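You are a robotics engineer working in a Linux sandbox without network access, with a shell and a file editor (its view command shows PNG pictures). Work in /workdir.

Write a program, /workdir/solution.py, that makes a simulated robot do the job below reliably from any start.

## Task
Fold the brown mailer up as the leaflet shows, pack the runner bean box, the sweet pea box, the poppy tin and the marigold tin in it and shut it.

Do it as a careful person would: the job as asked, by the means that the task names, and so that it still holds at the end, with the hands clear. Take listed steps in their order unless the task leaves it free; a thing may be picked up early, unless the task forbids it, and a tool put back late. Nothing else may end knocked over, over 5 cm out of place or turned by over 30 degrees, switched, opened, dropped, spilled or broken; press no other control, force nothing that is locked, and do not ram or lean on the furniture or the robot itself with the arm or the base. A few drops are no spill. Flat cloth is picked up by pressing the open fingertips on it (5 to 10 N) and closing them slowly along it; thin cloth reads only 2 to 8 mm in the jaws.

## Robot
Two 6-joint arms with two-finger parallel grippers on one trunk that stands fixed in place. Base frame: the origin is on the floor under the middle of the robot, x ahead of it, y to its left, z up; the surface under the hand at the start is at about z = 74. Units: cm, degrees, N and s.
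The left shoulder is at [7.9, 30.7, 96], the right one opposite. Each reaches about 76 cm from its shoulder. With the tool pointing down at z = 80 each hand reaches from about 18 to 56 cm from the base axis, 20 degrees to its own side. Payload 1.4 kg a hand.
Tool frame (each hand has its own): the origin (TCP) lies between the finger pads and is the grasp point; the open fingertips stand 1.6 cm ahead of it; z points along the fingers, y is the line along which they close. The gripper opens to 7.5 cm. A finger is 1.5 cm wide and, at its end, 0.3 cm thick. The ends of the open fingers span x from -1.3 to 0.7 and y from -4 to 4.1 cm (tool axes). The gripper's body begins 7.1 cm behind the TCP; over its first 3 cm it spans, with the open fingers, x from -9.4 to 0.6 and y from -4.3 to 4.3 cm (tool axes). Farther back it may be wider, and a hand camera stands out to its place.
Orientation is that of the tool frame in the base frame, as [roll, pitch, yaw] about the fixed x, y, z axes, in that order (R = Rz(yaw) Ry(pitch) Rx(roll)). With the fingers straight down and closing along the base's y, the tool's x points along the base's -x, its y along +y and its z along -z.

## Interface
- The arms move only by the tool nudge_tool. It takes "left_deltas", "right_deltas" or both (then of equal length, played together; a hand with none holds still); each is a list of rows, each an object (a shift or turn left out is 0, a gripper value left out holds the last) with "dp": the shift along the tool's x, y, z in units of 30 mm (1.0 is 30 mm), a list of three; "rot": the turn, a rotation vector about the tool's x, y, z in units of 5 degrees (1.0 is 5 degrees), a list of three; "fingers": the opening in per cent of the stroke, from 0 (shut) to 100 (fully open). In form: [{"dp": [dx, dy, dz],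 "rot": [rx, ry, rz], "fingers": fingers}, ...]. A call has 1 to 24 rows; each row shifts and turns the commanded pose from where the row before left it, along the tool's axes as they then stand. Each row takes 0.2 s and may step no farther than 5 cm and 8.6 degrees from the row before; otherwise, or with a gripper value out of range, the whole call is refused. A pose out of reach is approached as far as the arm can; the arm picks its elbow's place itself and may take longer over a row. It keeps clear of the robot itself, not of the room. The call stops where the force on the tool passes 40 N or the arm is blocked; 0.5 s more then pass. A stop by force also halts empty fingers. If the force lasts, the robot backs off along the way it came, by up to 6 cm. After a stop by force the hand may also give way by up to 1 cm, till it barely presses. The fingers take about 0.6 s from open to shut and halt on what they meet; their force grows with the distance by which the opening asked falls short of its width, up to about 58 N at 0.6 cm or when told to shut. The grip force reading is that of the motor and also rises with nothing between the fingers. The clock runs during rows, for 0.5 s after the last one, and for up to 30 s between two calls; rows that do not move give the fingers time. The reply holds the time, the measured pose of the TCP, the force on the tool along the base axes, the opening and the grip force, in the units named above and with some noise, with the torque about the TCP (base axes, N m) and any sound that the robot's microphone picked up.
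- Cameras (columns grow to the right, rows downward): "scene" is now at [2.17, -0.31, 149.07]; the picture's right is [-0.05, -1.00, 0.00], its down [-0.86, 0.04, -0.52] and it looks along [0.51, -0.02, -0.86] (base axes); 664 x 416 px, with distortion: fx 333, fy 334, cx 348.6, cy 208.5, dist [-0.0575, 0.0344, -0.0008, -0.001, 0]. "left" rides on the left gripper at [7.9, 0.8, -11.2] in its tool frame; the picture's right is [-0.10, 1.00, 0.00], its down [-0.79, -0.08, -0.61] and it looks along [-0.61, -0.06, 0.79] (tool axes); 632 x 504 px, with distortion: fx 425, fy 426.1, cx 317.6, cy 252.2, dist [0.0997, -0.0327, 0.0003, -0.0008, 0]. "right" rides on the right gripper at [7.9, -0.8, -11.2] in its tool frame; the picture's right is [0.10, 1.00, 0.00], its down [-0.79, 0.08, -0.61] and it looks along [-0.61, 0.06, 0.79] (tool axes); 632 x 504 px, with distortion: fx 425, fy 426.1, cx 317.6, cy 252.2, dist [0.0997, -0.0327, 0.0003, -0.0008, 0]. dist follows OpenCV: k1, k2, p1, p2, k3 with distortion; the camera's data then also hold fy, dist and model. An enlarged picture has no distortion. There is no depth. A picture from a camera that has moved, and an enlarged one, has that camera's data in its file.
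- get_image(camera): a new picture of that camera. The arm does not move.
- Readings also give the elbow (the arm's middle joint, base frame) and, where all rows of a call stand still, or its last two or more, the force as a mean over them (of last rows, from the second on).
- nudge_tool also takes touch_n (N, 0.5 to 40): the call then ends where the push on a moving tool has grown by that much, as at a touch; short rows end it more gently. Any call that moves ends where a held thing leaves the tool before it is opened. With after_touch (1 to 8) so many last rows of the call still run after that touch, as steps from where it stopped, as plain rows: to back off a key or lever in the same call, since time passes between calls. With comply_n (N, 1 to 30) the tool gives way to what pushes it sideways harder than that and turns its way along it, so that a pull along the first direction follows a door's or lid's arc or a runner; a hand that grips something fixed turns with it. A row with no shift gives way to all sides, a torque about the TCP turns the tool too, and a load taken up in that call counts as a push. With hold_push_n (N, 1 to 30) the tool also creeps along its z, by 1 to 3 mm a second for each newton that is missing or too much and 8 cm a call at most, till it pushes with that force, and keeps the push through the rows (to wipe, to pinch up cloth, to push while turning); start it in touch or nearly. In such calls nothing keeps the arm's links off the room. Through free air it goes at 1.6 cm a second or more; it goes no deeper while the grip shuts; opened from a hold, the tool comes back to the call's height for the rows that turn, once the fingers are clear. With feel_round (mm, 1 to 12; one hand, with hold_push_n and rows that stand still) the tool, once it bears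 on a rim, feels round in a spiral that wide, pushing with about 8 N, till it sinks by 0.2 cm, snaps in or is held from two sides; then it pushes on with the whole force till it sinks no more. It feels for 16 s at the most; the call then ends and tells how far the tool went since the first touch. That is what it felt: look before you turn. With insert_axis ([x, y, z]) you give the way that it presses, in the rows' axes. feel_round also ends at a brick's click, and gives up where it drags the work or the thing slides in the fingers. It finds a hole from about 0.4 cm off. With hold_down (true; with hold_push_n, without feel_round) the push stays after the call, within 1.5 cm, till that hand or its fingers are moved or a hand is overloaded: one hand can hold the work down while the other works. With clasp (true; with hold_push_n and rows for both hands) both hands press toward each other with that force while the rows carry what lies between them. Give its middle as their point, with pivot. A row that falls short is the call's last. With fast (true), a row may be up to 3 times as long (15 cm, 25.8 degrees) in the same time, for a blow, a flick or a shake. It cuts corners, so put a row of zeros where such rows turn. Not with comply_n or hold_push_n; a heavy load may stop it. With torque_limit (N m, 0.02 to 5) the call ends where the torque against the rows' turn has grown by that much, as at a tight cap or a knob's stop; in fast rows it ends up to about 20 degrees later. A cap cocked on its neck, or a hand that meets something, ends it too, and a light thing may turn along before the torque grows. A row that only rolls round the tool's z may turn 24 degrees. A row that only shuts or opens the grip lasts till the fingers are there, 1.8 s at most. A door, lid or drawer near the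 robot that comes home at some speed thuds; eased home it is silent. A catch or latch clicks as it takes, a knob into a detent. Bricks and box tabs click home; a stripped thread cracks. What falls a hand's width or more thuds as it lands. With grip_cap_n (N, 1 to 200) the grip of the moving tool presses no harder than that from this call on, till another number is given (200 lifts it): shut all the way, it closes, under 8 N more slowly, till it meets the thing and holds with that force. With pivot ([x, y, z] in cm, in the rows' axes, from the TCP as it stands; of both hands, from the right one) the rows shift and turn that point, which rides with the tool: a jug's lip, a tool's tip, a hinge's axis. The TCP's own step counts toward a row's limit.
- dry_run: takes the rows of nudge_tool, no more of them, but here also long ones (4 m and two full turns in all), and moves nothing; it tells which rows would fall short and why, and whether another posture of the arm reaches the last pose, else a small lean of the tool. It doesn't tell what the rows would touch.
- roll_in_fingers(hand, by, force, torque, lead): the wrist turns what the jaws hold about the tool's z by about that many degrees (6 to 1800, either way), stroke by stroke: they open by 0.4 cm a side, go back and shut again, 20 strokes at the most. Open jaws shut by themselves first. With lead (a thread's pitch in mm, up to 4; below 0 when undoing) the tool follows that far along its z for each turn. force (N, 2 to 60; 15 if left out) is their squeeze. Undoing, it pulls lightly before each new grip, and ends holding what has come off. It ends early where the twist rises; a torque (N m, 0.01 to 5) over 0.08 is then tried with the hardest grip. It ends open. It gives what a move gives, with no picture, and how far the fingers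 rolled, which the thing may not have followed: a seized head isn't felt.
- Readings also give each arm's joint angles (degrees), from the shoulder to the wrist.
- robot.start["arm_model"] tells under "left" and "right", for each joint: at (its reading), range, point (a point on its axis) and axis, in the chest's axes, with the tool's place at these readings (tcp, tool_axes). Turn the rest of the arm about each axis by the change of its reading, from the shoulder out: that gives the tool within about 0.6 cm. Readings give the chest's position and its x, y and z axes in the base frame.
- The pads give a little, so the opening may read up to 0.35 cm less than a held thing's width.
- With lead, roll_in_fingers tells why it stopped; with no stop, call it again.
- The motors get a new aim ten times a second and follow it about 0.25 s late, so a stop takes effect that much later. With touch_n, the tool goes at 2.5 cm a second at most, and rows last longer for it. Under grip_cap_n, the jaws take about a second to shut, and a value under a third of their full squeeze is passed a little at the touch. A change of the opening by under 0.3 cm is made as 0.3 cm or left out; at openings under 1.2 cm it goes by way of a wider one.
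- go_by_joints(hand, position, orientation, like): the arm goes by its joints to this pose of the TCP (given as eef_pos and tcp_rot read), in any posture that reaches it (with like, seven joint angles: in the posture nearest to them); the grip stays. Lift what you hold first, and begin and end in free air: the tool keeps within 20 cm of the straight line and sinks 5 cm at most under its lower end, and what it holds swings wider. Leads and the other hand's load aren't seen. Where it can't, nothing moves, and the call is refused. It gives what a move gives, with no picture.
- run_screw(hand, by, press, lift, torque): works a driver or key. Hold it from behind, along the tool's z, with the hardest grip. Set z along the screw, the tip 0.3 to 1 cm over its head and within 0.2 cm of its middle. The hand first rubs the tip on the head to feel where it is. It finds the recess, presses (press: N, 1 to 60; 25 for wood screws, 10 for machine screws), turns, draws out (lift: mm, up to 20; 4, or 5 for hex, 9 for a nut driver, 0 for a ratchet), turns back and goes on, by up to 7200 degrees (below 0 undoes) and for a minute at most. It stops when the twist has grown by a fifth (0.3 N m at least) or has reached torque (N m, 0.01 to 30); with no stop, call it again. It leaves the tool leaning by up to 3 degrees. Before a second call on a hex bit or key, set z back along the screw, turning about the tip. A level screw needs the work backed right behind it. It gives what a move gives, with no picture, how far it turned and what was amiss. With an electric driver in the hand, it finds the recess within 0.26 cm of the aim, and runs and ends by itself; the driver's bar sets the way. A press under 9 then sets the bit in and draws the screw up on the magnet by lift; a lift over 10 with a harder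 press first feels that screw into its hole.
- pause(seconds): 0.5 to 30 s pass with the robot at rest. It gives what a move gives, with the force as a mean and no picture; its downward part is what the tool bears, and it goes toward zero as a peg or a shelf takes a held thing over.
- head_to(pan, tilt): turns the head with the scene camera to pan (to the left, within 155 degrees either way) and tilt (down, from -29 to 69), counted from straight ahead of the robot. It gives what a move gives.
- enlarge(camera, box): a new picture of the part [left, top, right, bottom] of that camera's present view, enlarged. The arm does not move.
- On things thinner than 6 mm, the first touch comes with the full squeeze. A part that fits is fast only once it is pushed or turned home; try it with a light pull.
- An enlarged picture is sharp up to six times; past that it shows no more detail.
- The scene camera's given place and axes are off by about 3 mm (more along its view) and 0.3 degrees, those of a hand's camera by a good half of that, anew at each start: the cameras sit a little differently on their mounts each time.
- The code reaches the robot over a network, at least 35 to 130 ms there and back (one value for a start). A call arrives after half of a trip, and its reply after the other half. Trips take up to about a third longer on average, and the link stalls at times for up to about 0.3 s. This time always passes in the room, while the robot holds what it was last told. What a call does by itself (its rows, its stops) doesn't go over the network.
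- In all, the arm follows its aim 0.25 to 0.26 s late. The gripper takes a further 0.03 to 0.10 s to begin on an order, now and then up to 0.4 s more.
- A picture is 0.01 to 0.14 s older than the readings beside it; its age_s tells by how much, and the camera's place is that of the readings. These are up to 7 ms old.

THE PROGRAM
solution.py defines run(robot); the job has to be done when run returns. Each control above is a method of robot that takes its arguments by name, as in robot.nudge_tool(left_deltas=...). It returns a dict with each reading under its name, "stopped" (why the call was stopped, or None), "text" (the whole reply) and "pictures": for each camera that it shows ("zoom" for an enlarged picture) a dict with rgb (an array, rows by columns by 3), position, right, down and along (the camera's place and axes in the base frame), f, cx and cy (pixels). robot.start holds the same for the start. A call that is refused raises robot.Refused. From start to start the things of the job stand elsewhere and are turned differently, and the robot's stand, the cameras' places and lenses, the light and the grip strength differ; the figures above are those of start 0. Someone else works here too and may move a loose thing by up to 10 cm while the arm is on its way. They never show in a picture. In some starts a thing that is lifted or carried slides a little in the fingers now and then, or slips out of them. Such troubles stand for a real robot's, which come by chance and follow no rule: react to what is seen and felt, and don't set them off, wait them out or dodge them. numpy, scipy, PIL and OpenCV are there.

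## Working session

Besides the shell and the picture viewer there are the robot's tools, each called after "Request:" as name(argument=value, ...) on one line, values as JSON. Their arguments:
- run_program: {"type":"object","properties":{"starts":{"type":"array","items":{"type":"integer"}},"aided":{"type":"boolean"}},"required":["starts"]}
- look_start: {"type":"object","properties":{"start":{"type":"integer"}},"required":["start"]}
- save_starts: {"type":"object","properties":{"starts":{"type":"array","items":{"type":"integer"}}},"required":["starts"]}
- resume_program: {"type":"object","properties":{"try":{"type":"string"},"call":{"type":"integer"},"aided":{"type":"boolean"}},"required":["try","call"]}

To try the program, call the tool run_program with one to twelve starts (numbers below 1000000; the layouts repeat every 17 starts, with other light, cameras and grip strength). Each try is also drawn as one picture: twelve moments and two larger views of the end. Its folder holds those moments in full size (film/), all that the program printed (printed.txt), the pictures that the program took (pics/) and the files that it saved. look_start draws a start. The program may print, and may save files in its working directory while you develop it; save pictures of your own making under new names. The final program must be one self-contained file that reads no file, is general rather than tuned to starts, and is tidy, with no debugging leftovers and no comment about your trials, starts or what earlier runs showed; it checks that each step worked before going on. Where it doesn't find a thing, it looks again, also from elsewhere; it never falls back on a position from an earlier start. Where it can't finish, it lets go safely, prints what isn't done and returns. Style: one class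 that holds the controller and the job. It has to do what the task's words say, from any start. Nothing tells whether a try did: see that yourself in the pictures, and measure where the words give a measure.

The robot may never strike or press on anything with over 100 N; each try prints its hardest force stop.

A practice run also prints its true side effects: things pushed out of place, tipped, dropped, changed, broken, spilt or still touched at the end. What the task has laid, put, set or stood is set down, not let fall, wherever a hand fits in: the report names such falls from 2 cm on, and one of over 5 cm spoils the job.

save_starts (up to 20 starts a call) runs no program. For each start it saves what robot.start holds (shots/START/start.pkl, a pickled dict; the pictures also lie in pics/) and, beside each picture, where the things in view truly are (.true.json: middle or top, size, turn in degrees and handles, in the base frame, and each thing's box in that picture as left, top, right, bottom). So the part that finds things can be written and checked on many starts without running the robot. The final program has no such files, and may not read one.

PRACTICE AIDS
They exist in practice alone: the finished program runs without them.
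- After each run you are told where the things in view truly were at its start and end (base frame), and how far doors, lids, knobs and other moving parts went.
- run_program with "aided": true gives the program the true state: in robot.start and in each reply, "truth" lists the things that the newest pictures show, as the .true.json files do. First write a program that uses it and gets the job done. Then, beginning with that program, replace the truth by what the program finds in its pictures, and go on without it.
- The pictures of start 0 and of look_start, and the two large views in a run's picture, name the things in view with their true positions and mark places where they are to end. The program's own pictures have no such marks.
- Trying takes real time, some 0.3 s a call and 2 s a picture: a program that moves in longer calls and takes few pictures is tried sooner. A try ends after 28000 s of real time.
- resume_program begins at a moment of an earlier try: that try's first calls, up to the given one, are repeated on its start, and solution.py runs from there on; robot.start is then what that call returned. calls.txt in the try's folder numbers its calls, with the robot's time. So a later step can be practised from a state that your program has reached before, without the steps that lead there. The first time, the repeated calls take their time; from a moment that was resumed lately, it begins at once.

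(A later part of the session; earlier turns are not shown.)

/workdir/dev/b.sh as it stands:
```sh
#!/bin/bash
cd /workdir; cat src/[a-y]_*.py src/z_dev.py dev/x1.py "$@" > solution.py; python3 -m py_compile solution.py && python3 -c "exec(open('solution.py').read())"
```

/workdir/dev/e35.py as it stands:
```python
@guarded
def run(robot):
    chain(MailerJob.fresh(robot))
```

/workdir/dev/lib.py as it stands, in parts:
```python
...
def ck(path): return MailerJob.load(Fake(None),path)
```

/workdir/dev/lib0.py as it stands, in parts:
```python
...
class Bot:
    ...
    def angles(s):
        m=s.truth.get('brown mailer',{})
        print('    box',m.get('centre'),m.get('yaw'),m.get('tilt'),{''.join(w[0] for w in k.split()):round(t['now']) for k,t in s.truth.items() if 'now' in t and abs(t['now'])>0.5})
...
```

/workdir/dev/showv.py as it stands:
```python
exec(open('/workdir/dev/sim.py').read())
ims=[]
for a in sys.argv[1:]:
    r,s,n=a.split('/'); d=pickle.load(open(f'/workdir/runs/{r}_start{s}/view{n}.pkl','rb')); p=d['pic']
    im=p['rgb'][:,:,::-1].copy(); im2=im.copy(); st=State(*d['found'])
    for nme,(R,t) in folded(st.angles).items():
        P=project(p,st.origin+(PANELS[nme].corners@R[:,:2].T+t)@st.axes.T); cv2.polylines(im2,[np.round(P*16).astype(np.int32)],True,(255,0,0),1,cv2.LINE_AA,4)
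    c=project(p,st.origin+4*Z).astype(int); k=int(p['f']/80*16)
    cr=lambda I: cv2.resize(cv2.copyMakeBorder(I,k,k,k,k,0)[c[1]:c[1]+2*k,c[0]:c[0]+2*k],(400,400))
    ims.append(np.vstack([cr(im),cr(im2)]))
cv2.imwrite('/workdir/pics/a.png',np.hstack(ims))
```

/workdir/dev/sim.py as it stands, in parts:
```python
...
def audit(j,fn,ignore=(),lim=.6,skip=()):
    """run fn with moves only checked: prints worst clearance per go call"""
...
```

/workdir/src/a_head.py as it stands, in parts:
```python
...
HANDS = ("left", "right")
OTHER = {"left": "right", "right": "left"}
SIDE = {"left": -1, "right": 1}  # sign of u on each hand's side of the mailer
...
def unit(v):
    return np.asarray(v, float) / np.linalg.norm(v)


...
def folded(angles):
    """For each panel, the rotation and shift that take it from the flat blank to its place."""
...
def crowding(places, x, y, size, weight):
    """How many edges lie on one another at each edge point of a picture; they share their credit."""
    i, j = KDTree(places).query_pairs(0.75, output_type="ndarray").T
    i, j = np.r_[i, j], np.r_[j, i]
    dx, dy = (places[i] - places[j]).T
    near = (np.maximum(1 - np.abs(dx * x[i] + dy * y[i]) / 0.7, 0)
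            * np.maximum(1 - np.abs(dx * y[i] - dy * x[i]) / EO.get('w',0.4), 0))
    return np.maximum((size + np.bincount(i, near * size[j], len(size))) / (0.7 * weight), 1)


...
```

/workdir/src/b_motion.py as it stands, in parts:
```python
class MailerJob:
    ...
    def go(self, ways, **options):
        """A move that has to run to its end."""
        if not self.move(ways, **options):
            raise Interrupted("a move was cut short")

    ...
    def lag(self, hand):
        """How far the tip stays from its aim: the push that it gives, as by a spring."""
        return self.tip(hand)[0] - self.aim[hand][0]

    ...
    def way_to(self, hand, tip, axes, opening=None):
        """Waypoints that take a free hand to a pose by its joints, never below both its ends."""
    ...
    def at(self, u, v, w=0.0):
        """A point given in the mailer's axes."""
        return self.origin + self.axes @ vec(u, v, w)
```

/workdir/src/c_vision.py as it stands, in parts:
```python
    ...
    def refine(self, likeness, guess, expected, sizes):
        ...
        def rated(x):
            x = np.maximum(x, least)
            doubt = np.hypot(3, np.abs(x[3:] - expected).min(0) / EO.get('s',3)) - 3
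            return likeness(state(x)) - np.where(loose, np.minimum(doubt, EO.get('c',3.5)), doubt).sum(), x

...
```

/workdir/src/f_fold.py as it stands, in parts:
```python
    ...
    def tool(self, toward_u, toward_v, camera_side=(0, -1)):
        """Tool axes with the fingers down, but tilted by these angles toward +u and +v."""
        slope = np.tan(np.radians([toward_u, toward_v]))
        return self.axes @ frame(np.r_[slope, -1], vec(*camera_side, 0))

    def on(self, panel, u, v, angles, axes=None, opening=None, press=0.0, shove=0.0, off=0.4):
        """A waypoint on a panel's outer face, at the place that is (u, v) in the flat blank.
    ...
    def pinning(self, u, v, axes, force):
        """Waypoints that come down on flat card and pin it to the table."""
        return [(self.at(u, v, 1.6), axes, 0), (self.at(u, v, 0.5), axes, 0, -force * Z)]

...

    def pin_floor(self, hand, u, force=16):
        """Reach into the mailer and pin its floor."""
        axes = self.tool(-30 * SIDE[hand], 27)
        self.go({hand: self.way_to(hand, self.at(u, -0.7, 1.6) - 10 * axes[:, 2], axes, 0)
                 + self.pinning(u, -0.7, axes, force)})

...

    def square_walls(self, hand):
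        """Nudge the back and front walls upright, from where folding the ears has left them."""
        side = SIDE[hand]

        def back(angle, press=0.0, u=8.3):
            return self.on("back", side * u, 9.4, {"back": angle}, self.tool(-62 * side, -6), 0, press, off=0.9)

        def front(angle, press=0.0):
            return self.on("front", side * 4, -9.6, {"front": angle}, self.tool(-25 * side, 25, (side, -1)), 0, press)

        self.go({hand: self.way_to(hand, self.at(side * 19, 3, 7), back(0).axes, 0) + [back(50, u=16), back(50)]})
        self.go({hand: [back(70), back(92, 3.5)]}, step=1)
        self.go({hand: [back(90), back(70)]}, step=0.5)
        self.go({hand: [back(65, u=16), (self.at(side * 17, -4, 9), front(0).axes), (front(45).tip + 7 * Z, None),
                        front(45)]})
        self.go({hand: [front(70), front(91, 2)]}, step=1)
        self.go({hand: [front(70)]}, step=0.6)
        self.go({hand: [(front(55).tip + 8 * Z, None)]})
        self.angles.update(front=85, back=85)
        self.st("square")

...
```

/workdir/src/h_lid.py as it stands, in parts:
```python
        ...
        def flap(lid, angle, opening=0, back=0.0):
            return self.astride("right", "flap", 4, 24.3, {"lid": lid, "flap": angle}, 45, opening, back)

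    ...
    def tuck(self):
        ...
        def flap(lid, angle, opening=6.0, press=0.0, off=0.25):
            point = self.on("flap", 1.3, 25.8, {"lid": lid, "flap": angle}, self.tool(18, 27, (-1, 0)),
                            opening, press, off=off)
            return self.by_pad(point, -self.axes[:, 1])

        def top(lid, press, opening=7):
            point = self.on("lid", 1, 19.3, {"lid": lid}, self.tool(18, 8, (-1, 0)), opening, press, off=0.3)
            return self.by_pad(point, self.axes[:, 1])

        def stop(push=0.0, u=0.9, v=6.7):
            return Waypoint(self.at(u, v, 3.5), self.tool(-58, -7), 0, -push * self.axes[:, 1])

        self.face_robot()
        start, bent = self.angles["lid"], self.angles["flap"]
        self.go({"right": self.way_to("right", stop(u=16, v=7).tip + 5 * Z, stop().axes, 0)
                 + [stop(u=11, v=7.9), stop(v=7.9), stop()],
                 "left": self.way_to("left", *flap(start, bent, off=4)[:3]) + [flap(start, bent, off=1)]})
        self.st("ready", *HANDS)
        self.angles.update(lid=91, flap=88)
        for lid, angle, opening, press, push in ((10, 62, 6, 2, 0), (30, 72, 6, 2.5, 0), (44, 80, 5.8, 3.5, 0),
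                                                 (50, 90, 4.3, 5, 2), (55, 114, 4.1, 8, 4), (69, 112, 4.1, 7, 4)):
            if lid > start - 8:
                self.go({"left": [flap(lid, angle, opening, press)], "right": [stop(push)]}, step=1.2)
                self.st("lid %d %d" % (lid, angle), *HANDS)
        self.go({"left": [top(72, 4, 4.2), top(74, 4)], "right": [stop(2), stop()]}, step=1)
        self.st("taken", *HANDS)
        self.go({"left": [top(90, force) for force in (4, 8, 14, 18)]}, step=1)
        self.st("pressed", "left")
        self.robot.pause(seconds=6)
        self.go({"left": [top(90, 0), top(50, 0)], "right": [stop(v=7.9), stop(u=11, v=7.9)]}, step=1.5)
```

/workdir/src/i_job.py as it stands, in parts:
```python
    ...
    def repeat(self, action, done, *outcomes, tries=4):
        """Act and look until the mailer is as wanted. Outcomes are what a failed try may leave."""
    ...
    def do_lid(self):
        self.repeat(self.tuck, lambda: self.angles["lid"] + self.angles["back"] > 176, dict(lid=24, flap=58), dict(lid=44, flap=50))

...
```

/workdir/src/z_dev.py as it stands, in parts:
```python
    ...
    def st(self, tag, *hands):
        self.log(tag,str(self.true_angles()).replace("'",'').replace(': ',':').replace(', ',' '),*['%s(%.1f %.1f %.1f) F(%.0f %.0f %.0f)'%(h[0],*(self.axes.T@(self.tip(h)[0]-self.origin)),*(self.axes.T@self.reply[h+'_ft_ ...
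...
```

View /workdir/runs/077_start23/end.png

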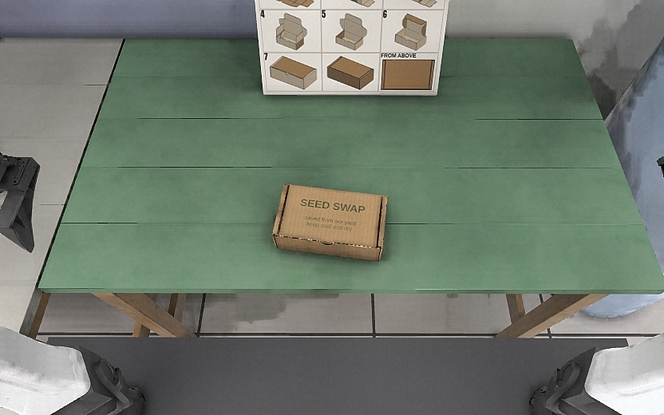

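```bash
cd /workdir; grep -H 'lid 50 90\|lid 55 114\|lid 69 112\|taken' runs/077_start*/log.txt | sed 's/runs.077_start//; s/.log.txt:\[[0-9/]*\]//; s/r([^)]*) F([^)]*)//' | cut -c1-130; grep -H 'gap 2.3 gap\|pinched gap' runs/077_start*/log.txt | sed 's/runs.077_start//; s/.log.txt:\[[0-9/]*\]//' | cut -c1-110; grep -h CHECKPOINT runs/077_start23/log.txt
```

```text
20 lid 50 90 {llw:99 l:54 tf:88 rlw:98} l(0.7 -3.0 11.7) F(-1 -3 4)  box -0.0 0.2 0.1/-0
20 lid 55 114 {llw:99 l:54 tf:116 rlw:98} l(1.0 -1.2 11.3) F(-2 -8 6)  box 0.3 0.8 0.1/1
20 lid 69 112 {llw:99 l:68 tf:116 rlw:98} l(1.1 -1.8 9.0) F(1 -6 4)  box 0.3 0.8 0.1/1
20 taken {llw:99 l:77 tf:100 rlw:98} l(1.1 -5.0 7.3) F(2 2 2)  box 0.2 0.0 0.1/-0
21 lid 50 90 {llw:99 rlw:99 l:53 tf:85} l(1.0 -2.9 11.9) F(0 -2 4)  box -0.0 0.4 0.1/-0
21 lid 55 114 {llw:99 rlw:99 l:49 tf:116} l(1.3 -0.9 12.0) F(-1 -7 5)  box 0.2 0.8 0.2/2
21 lid 69 112 {llw:99 rlw:99 l:66 tf:116} l(1.5 -1.8 9.2) F(-0 -6 4)  box 0.3 0.8 0.2/2
21 taken {llw:99 rlw:99 l:76 tf:100} l(1.2 -5.0 7.4) F(1 2 2)  box 0.1 -0.2 0.1/1
22 lid 50 90 {llw:99 l:52 tf:87 rlw:98} l(1.1 -3.1 11.9) F(0 -3 4)  box 0.4 0.0 0.1/-1
22 lid 55 114 {llw:99 l:55 tf:116 rlw:98} l(1.1 -1.5 11.5) F(-2 -9 6)  box 0.4 0.0 0.4/-1 tilt 3
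22 lid 69 112 {llw:99 l:68 tf:116 rlw:98} l(1.4 -2.2 8.9) F(-1 -7 4)  box 0.6 0.4 0.1/0
22 taken {llw:99 l:75 tf:101 rlw:98} l(1.4 -5.1 7.5) F(3 4 1)  box 0.5 -0.2 0.1/0
23 lid 50 90 {llw:97 l:56 rlw:97 tf:84} l(0.8 -3.0 11.4) F(0 -3 5)  box -0.2 0.2 0.1/-1
23 lid 55 114 {llw:96 l:50 rlw:97 tf:122} l(1.0 -1.0 11.4) F(-2 -6 4)  box 0.0 0.5 0.1/0
23 lid 69 112 {llw:96 l:34 rlw:97 tf:134} l(1.6 0.6 10.6) F(1 -2 2)  box 0.1 0.3 0.1/1
23 taken {llw:96 l:68 rlw:96 tf:84} l(1.5 -4.5 7.6) F(3 5 2)  box -0.1 -1.3 0.1/1
23 lid 50 90 {llw:96 l:58 rlw:96 tf:89} l(1.1 -3.1 11.1) F(1 -1 2)  box -0.3 -0.0 0.1/0
23 lid 55 114 {llw:96 l:57 rlw:96 tf:129} l(1.1 -0.9 11.2) F(-0 -6 2)  box -0.3 -0.0 0.5/0 tilt 4
23 lid 69 112 {llw:96 l:54 rlw:96 tf:140} l(1.3 -0.2 9.8) F(2 -2 2)  box -0.3 -0.0 0.4/0 tilt 2
23 taken {llw:96 l:81 rlw:96 tf:97} l(0.6 -5.7 6.8) F(1 3 0)  box -0.7 -1.5 0.1/-1
25 lid 50 90 {llw:99 l:49 tf:87 rlw:99} l(1.3 -2.8 12.2) F(1 -3 5)  box -0.1 0.2 0.1/-1
25 lid 55 114 {llw:99 l:44 tf:116 rlw:99} l(1.4 -0.8 12.4) F(-1 -8 6)  box 0.1 0.5 0.2/1
25 lid 69 112 {llw:99 l:60 tf:116 rlw:99} l(1.6 -1.7 9.9) F(-0 -7 5)  box 0.2 0.6 0.1/1
25 taken {llw:99 l:75 tf:100 rlw:99} l(1.6 -5.3 7.5) F(3 3 1)  box 0.1 -0.1 0.1/1
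20 gap 2.3 gap 2.42 grip 11 o90.5 t90.5 i70.5 f87 b85 (8.7 0.0 1.8) Fz 10 
20 pinched gap 0.91 grip 6 o90.0 t70.4 i109.6 f87 b85 (9.4 0.1 1.8) Fz 1 
20 gap 2.3 gap 2.30 grip 3 o89.6 t83.1 i82.3 f89 b88 (-9.1 -0.2 1.2) Fz 5 
20 pinched gap 0.94 grip 5 o90.3 t71.5 i108.6 f89 b88 (-9.7 -0.2 1.4) Fz -2 
21 gap 2.3 gap 2.46 grip 14 o90.4 t89.7 i71.8 f86 b86 (8.8 -0.3 1.6) Fz 8 
21 pinched gap 0.92 grip 6 o90.0 t69.3 i110.7 f86 b86 (9.5 -0.2 1.7) Fz 1 
21 gap 2.3 gap 2.19 grip 4 o89.3 t81.8 i84.8 f88 b88 (-9.0 -0.0 1.3) Fz 5 
21 pinched gap 0.86 grip 30 o90.3 t68.7 i111.4 f88 b88 (-9.5 0.0 1.3) Fz -4 
21 pinched gap 0.92 grip 6 o90.0 t69.5 i110.5 f88 b88 (-9.5 -0.5 1.4) Fz 0 
22 gap 2.3 gap 2.18 grip 6 o89.6 t81.7 i84.4 f85 b86 (8.8 -0.3 1.4) Fz 8 
22 pinched gap 0.93 grip 6 o90.0 t69.0 i111.0 f85 b86 (9.5 -0.2 1.5) Fz 0 
22 gap 2.3 gap 2.29 grip 16 o90.4 t83.6 i80.4 f88 b88 (-8.8 -0.4 1.3) Fz 8 
22 pinched gap 0.93 grip 6 o89.9 t72.7 i107.5 f88 b88 (-9.5 -0.3 1.3) Fz -3 
23 gap 2.3 gap 2.34 grip 19 o90.5 t87.0 i75.4 f86 b86 (8.8 -0.2 1.6) Fz 9 
23 pinched gap 0.90 grip 23 o90.2 t68.1 i111.9 f86 b86 (9.5 -0.1 1.7) Fz 0 
23 pinched gap 0.90 grip 7 o90.3 t68.9 i111.1 f86 b86 (9.5 -0.2 1.7) Fz 1 
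23 gap 2.3 gap 2.34 grip 19 o90.4 t85.9 i77.1 f88 b88 (-8.9 -0.4 1.5) Fz 7 
23 gap 2.3 gap 2.22 grip 1 o88.9 t76.4 i91.0 f88 b88 (-9.1 -0.6 0.6) Fz 3 
23 pinched gap 0.94 grip 7 o90.3 t70.8 i109.3 f88 b88 (-9.6 -0.6 0.7) Fz -6 
23 pinched gap 0.94 grip 8 o90.3 t70.9 i109.2 f88 b87 (-9.6 -0.5 1.4) Fz -0 
25 gap 2.3 gap 2.44 grip 11 o90.3 t94.1 i65.9 f88 b86 (8.9 0.0 2.0) Fz 14 
25 pinched gap 0.92 grip 7 o89.9 t71.2 i108.9 f87 b85 (9.6 0.0 2.0) Fz 1 
25 gap 2.3 gap 2.52 grip 16 o90.4 t94.0 i65.8 f88 b88 (-8.8 -0.3 1.7) Fz 12 
25 pinched gap 0.92 grip 6 o90.1 t72.4 i107.7 f88 b88 (-9.5 -0.2 1.9) Fz 0 
[56/44] CHECKPOINT prep 077_start23 call 44
[131/99] CHECKPOINT clear 077_start23 call 99
[292/141] CHECKPOINT walls 077_start23 call 141
[425/170] CHECKPOINT ears 077_start23 call 170
[509/212] CHECKPOINT side1 077_start23 call 212
[613/260] CHECKPOINT side2 077_start23 call 260
[735/330] CHECKPOINT pack 077_start23 call 330
[914/375] CHECKPOINT crease 077_start23 call 375
[977/400] CHECKPOINT shut 077_start23 call 400
```

```bash
cd /workdir; python3 - <<'E'
p='src/f_fold.py'; s=open(p).read()
a=s.index('    def pin_floor(self'); b=s.index('    def square_walls')
new='''    def pin_floor(self, hand, u, force, v=-0.7):
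        """Reach into the mailer and pin its floor."""
        axes = self.tool(-30 * SIDE[hand], 27)
        inside = self.at(u, -0.7, 1.6)
        self.go({hand: self.way_to(hand, inside - 10 * axes[:, 2], axes, 0) + [(inside, axes)]
                 + self.pinning(u, v, axes, force)})

    def unpin(self, hand):
        tip, axes = self.aim[hand][:2]
        inside = self.at((tip - self.origin) @ self.axes[:, 0], -0.7, 1.6)
        self.go({hand: [(tip, axes), (tip + Z, axes), (inside, axes), (inside - 11 * axes[:, 2], axes)]})

    def ears_out(self, hand):
        return [ear for ear in ("back", "front") if self.angles[f"{hand} {ear} ear"] < 87]

    def fold_ears(self, hand):
        """Bend the ears of one side well past square, so that they stay turned in.

        The pinning hand leans the front wall out a little, which keeps its ear off the floor.
        """
        side, other = SIDE[hand], OTHER[hand]
        # The ear's angle, and how far the hand leans out, leans to the robot and is rolled there.
        leans = {"back": ([0, 60, 90, 145], [50, 45, 40, 25], [0, 15, 28, 38], [0, 0, 0, 0]),
                 "front": ([0, 60, 90, 145], [15, 30, 35, 38], [22, 16, 10, 0], [2.4, 0.9, 0.3, 0])}
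        self.pin_floor(other, -2 * side, 16, -2.9)
        self.angles["front"] = min(self.angles["front"], 79)
        self.st("pinned", other)
        for ear in self.ears_out(hand):
            name, (stages, out, back, aside) = f"{hand} {ear} ear", leans[ear]
            v, most, outside = (7.8, 157, 19) if ear == "back" else (-7.8, 144, 13.8)
            start = self.angles[name]
            clear = -3 * self.axes @ unit(folded(self.angles)[name][0][:, 2] * (1, 1, 0))

            def behind(angle, press=0.0, u=13.8):
                axes = self.tool(-side * np.interp(angle, stages, out), np.interp(angle, stages, back),
                                 (side * np.interp(angle, stages, aside), -1))
                return self.on(name, side * u, v, {name: angle}, axes, 0, press)

            first = behind(start, u=outside)
            self.go({hand: self.way_to(hand, first.tip + clear + 8 * Z, first.axes, 0)
                     + [(first.tip + clear, None), (behind(start).tip + clear, None)]})
            self.st("behind", hand)
            self.angles[name] = 45
            self.go({hand: [behind(a, np.clip(a / 10, 0, 2.3)) for a in (start, 25, 50, 75, 100, 120, 140, most)
                            if a >= start]}, step=1.5)
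            self.st(name, hand)
            if side * self.lag(hand) @ self.axes[:, 0] < 1.5:
                self.angles[name] = 95
                self.robot.pause(seconds=14)
            self.go({hand: [behind(a) for a in (135, 115, 95, 65)]}, step=1)
            self.go({hand: [(self.at(side * 16, np.sign(v) * 3, 7), None)]})
        self.unpin(other)

'''
s=s[:a]+new+s[b:]
open(p,'w').write(s)

p='src/h_lid.py'; s=open(p).read()
a=s.index('        for lid, angle, opening, press, push in'); b=s.index('        self.go({"left": [top(72, 4, 4.2)')
new='''        for lid, angle, opening, press, push in ((10, 62, 6, 2, 0), (30, 72, 6, 2.5, 0), (44, 80, 5.8, 3.5, 0),
                                                 (50, 90, 4.3, 5, 2)):
            if lid > start - 8:
                self.go({"left": [flap(lid, angle, opening, press)], "right": [stop(push)]}, step=1.2)
                self.st("lid %d %d" % (lid, angle), *HANDS)
        press = 6.0
        for lid in (54, 55, 56, 60, 65, 69):
            self.go({"left": [flap(lid, 112, 4.1, press)], "right": [stop(4)]}, step=1.2)
            self.st("lid %d %.1f lag %.1f" % (lid, press, self.lag("left") @ self.axes[:, 1]), "left")
            press = np.clip(press + 1.1 * (0.4 - self.lag("left") @ self.axes[:, 1]), 3, 8.5)
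'''
s=s[:a]+new+s[b:]
open(p,'w').write(s)
E
grep -n 'pin_floor' src/*.py; cat /tmp/a1.py | head -30; sed -n 40,200p dev/sim.py | grep -n 'def '; 
sed -i "s/EO.get('c',3.5)/EO.get('c',2)/" src/c_vision.py; (EO='{}' OMP_NUM_THREADS=1 python3 dev/evtrack.py '074*' '077*' | tail -30)
```

```text
src/f_fold.py:156:    def pin_floor(self, hand, u, force, v=-0.7):
src/f_fold.py:180:        self.pin_floor(other, -2 * side, 16, -2.9)
src/f_fold.py:280:        self.pin_floor(OTHER[hand], side, 22)
exec(open('/workdir/dev/sim.py').read())
for pose in ((40.3,-2,-90),(44,0,-80),(38,-4,-100)):
  print(pose)
  for h in HANDS:
    j=ck('074_start24/side1'); j.origin=vec(*pose[:2],74); j.axes=turn(Z,pose[2]); j.angles.update(locked_side(h)); j.angles.update(locked_side('right')); j.sl=lambda *a:None
    j.aim[h]=Waypoint(j.at(SIDE[h]*9.5,-3,10),j.tool(0,22),3); j.command[h]=j.order_for(h,*j.aim[h][:2],np.zeros(3),EASY_POSTURE)[0]
    print(' ',h); audit(j,lambda:j.press_side(h),ignore=('outer','top','inner','ear'),lim=1.5)
13:def draw(j,ways,angles,eye=(-1,-.6,.6),s=11,size=520):
26:def sheet(ims,cols=3):
29:def job(x,y,yaw):
31:def audit(j,fn,ignore=(),lim=.6,skip=()):
35:        def __getattr__(s,k): return lambda **kw: j.reply
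38:    def move(ways,step=4.0,swing=8.0,**o):
41:        def note(k,v,i):
70:def layout(s):
074/24/07 [-0.1  0.2] 0 rt 78/88
074/26/07 [0.2 0.4] 0 rt 11/80 ri 0/99
074/28/08 [-0.1  0.2] 0 rfe 101/90
074/30/01 [-0.2  0.7] 0 
074/30/07 [0.4 0. ] 0 lbe 102/90
074/30/15 [ 0.4 -0. ] 1 flap 42/32
074/30/20 [0.4 0.1] 1 lid 84/53 flap 107/-0
077/17/02 [-0.6  0.2] 0 flap -16/0 lbe 2/-8 lt 20/-0
077/20/06 [-0.1 -0.2] 0 rt 3/82 rfe 99/90
077/21/04 [ 0.1 -0.2] 0 rfe 93/39
077/22/08 [-0.3 -0.1] 0 lbe 100/90 lfe 103/90
077/23/06 [ 0.2 -0. ] 0 rfe 99/90
077/23/07 [ 0.2 -0.1] 0 lfe 102/90 lt 3/70
077/23/08 [0.2 0. ] 0 lfe 80/90
077/25/06 [ 0.  -0.3] 1 rt 16/82 rfe 99/90 ri 0/97
179 bad 15 mean 1.5530679327976629 t 2.896388758494201
```

```bash
cd /workdir; sed -i "s/EO.get('c',2)/2/; s#/ EO.get('s',3)#/ 3#" src/c_vision.py; sed -i "s/EO.get('w',0.4)/0.4/" src/a_head.py; cat > /tmp/a1.py <<'E'
exec(open('/workdir/dev/sim.py').read())
for h in HANDS:
  for ang in (dict(front=85,back=82),dict(front=74,back=66,**{h+' front ear':40,h+' back ear':50})):
    j=ck('077_start23/walls'); j.angles.update(ang); j.st=lambda *a:None; j.lag=lambda h:np.zeros(3)
    print(' ',h,ang); audit(j,lambda:j.fold_ears(h),ignore=('ear',),lim=.8)
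E
python3 /tmp/a1.py 2>&1 | cut -c1-170; python3 dev/showv.py 074/30/20 077/23/17
```

```text
  left {'front': 85, 'back': 82}
  > self.go({hand: self.way_to(hand, inside - 10  | r finger/front -1.0@25/25, r body/front -0.9@25/25, r body/rfe -0.8@25/25, r finger/floor -0.2@25/25
  > self.go({hand: [behind(a, np.clip(a / 10, 0,  | l finger/lw 0.2@7/11, l body/lw 0.6@7/11, l finger/lid 0.6@11/11
  left {'front': 74, 'back': 66, 'left front ear': 40, 'left back ear': 50}
  > self.go({hand: self.way_to(hand, inside - 10  | r finger/front 0.1@25/25, r body/front -0.4@25/25, r body/rfe 0.2@25/25, r finger/floor -0.2@25/25
  right {'front': 85, 'back': 82}
  > self.go({hand: self.way_to(hand, inside - 10  | l finger/front -1.1@26/26, l body/front -0.9@26/26, l body/lfe -1.4@26/26, l finger/floor -0.2@26/26
  > self.go({hand: [behind(a, np.clip(a / 10, 0,  | r finger/rw -0.1@11/11, r body/rw 0.4@8/11, r finger/lid -0.1@11/11, r body/lid 0.7@11/11
  right {'front': 74, 'back': 66, 'right front ear': 40, 'right back ear': 50}
  > self.go({hand: self.way_to(hand, inside - 10  | l finger/front -0.1@26/26, l body/front -0.4@26/26, l body/lfe -0.4@26/26, l finger/floor -0.2@26/26
```

View /workdir/pics/a.png

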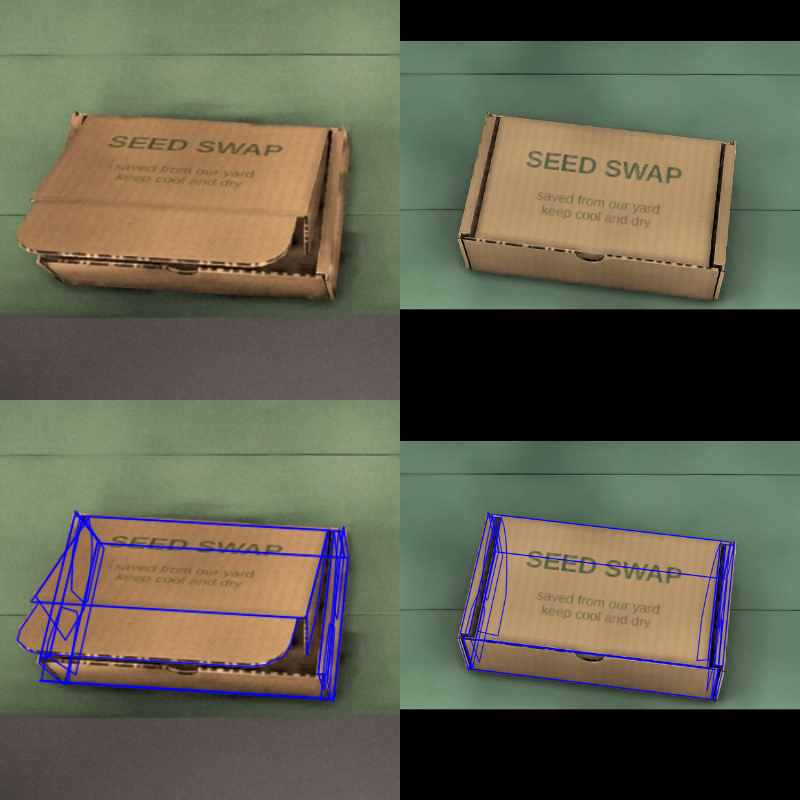

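```bash
cd /workdir; python3 - <<'E'
p='src/f_fold.py'; s=open(p).read()
s=s.replace('''self.pin_floor(other, -2 * side, 16, -2.9)
        self.angles["front"] = min(self.angles["front"], 79)''','''self.pin_floor(other, -2 * side, 16, -2.4 if self.angles["front"] > 80 else -0.7)
        self.angles["front"] = min(self.angles["front"], 80)''')
open(p,'w').write(s)
p='src/i_job.py'; s=open(p).read()
s=s.replace('''self.repeat(self.tuck, lambda: self.angles["lid"] + self.angles["back"] > 176, dict(lid=24, flap=58), dict(lid=44, flap=50))''','''self.repeat(self.tuck, lambda: self.angles["lid"] > 86,
                    dict(lid=24, flap=58), dict(lid=44, flap=50), dict(lid=55, flap=35))''')
open(p,'w').write(s)
E
dev/b.sh dev/e35.py && cp -r src bak/src_078
```

```text
(no output)
```

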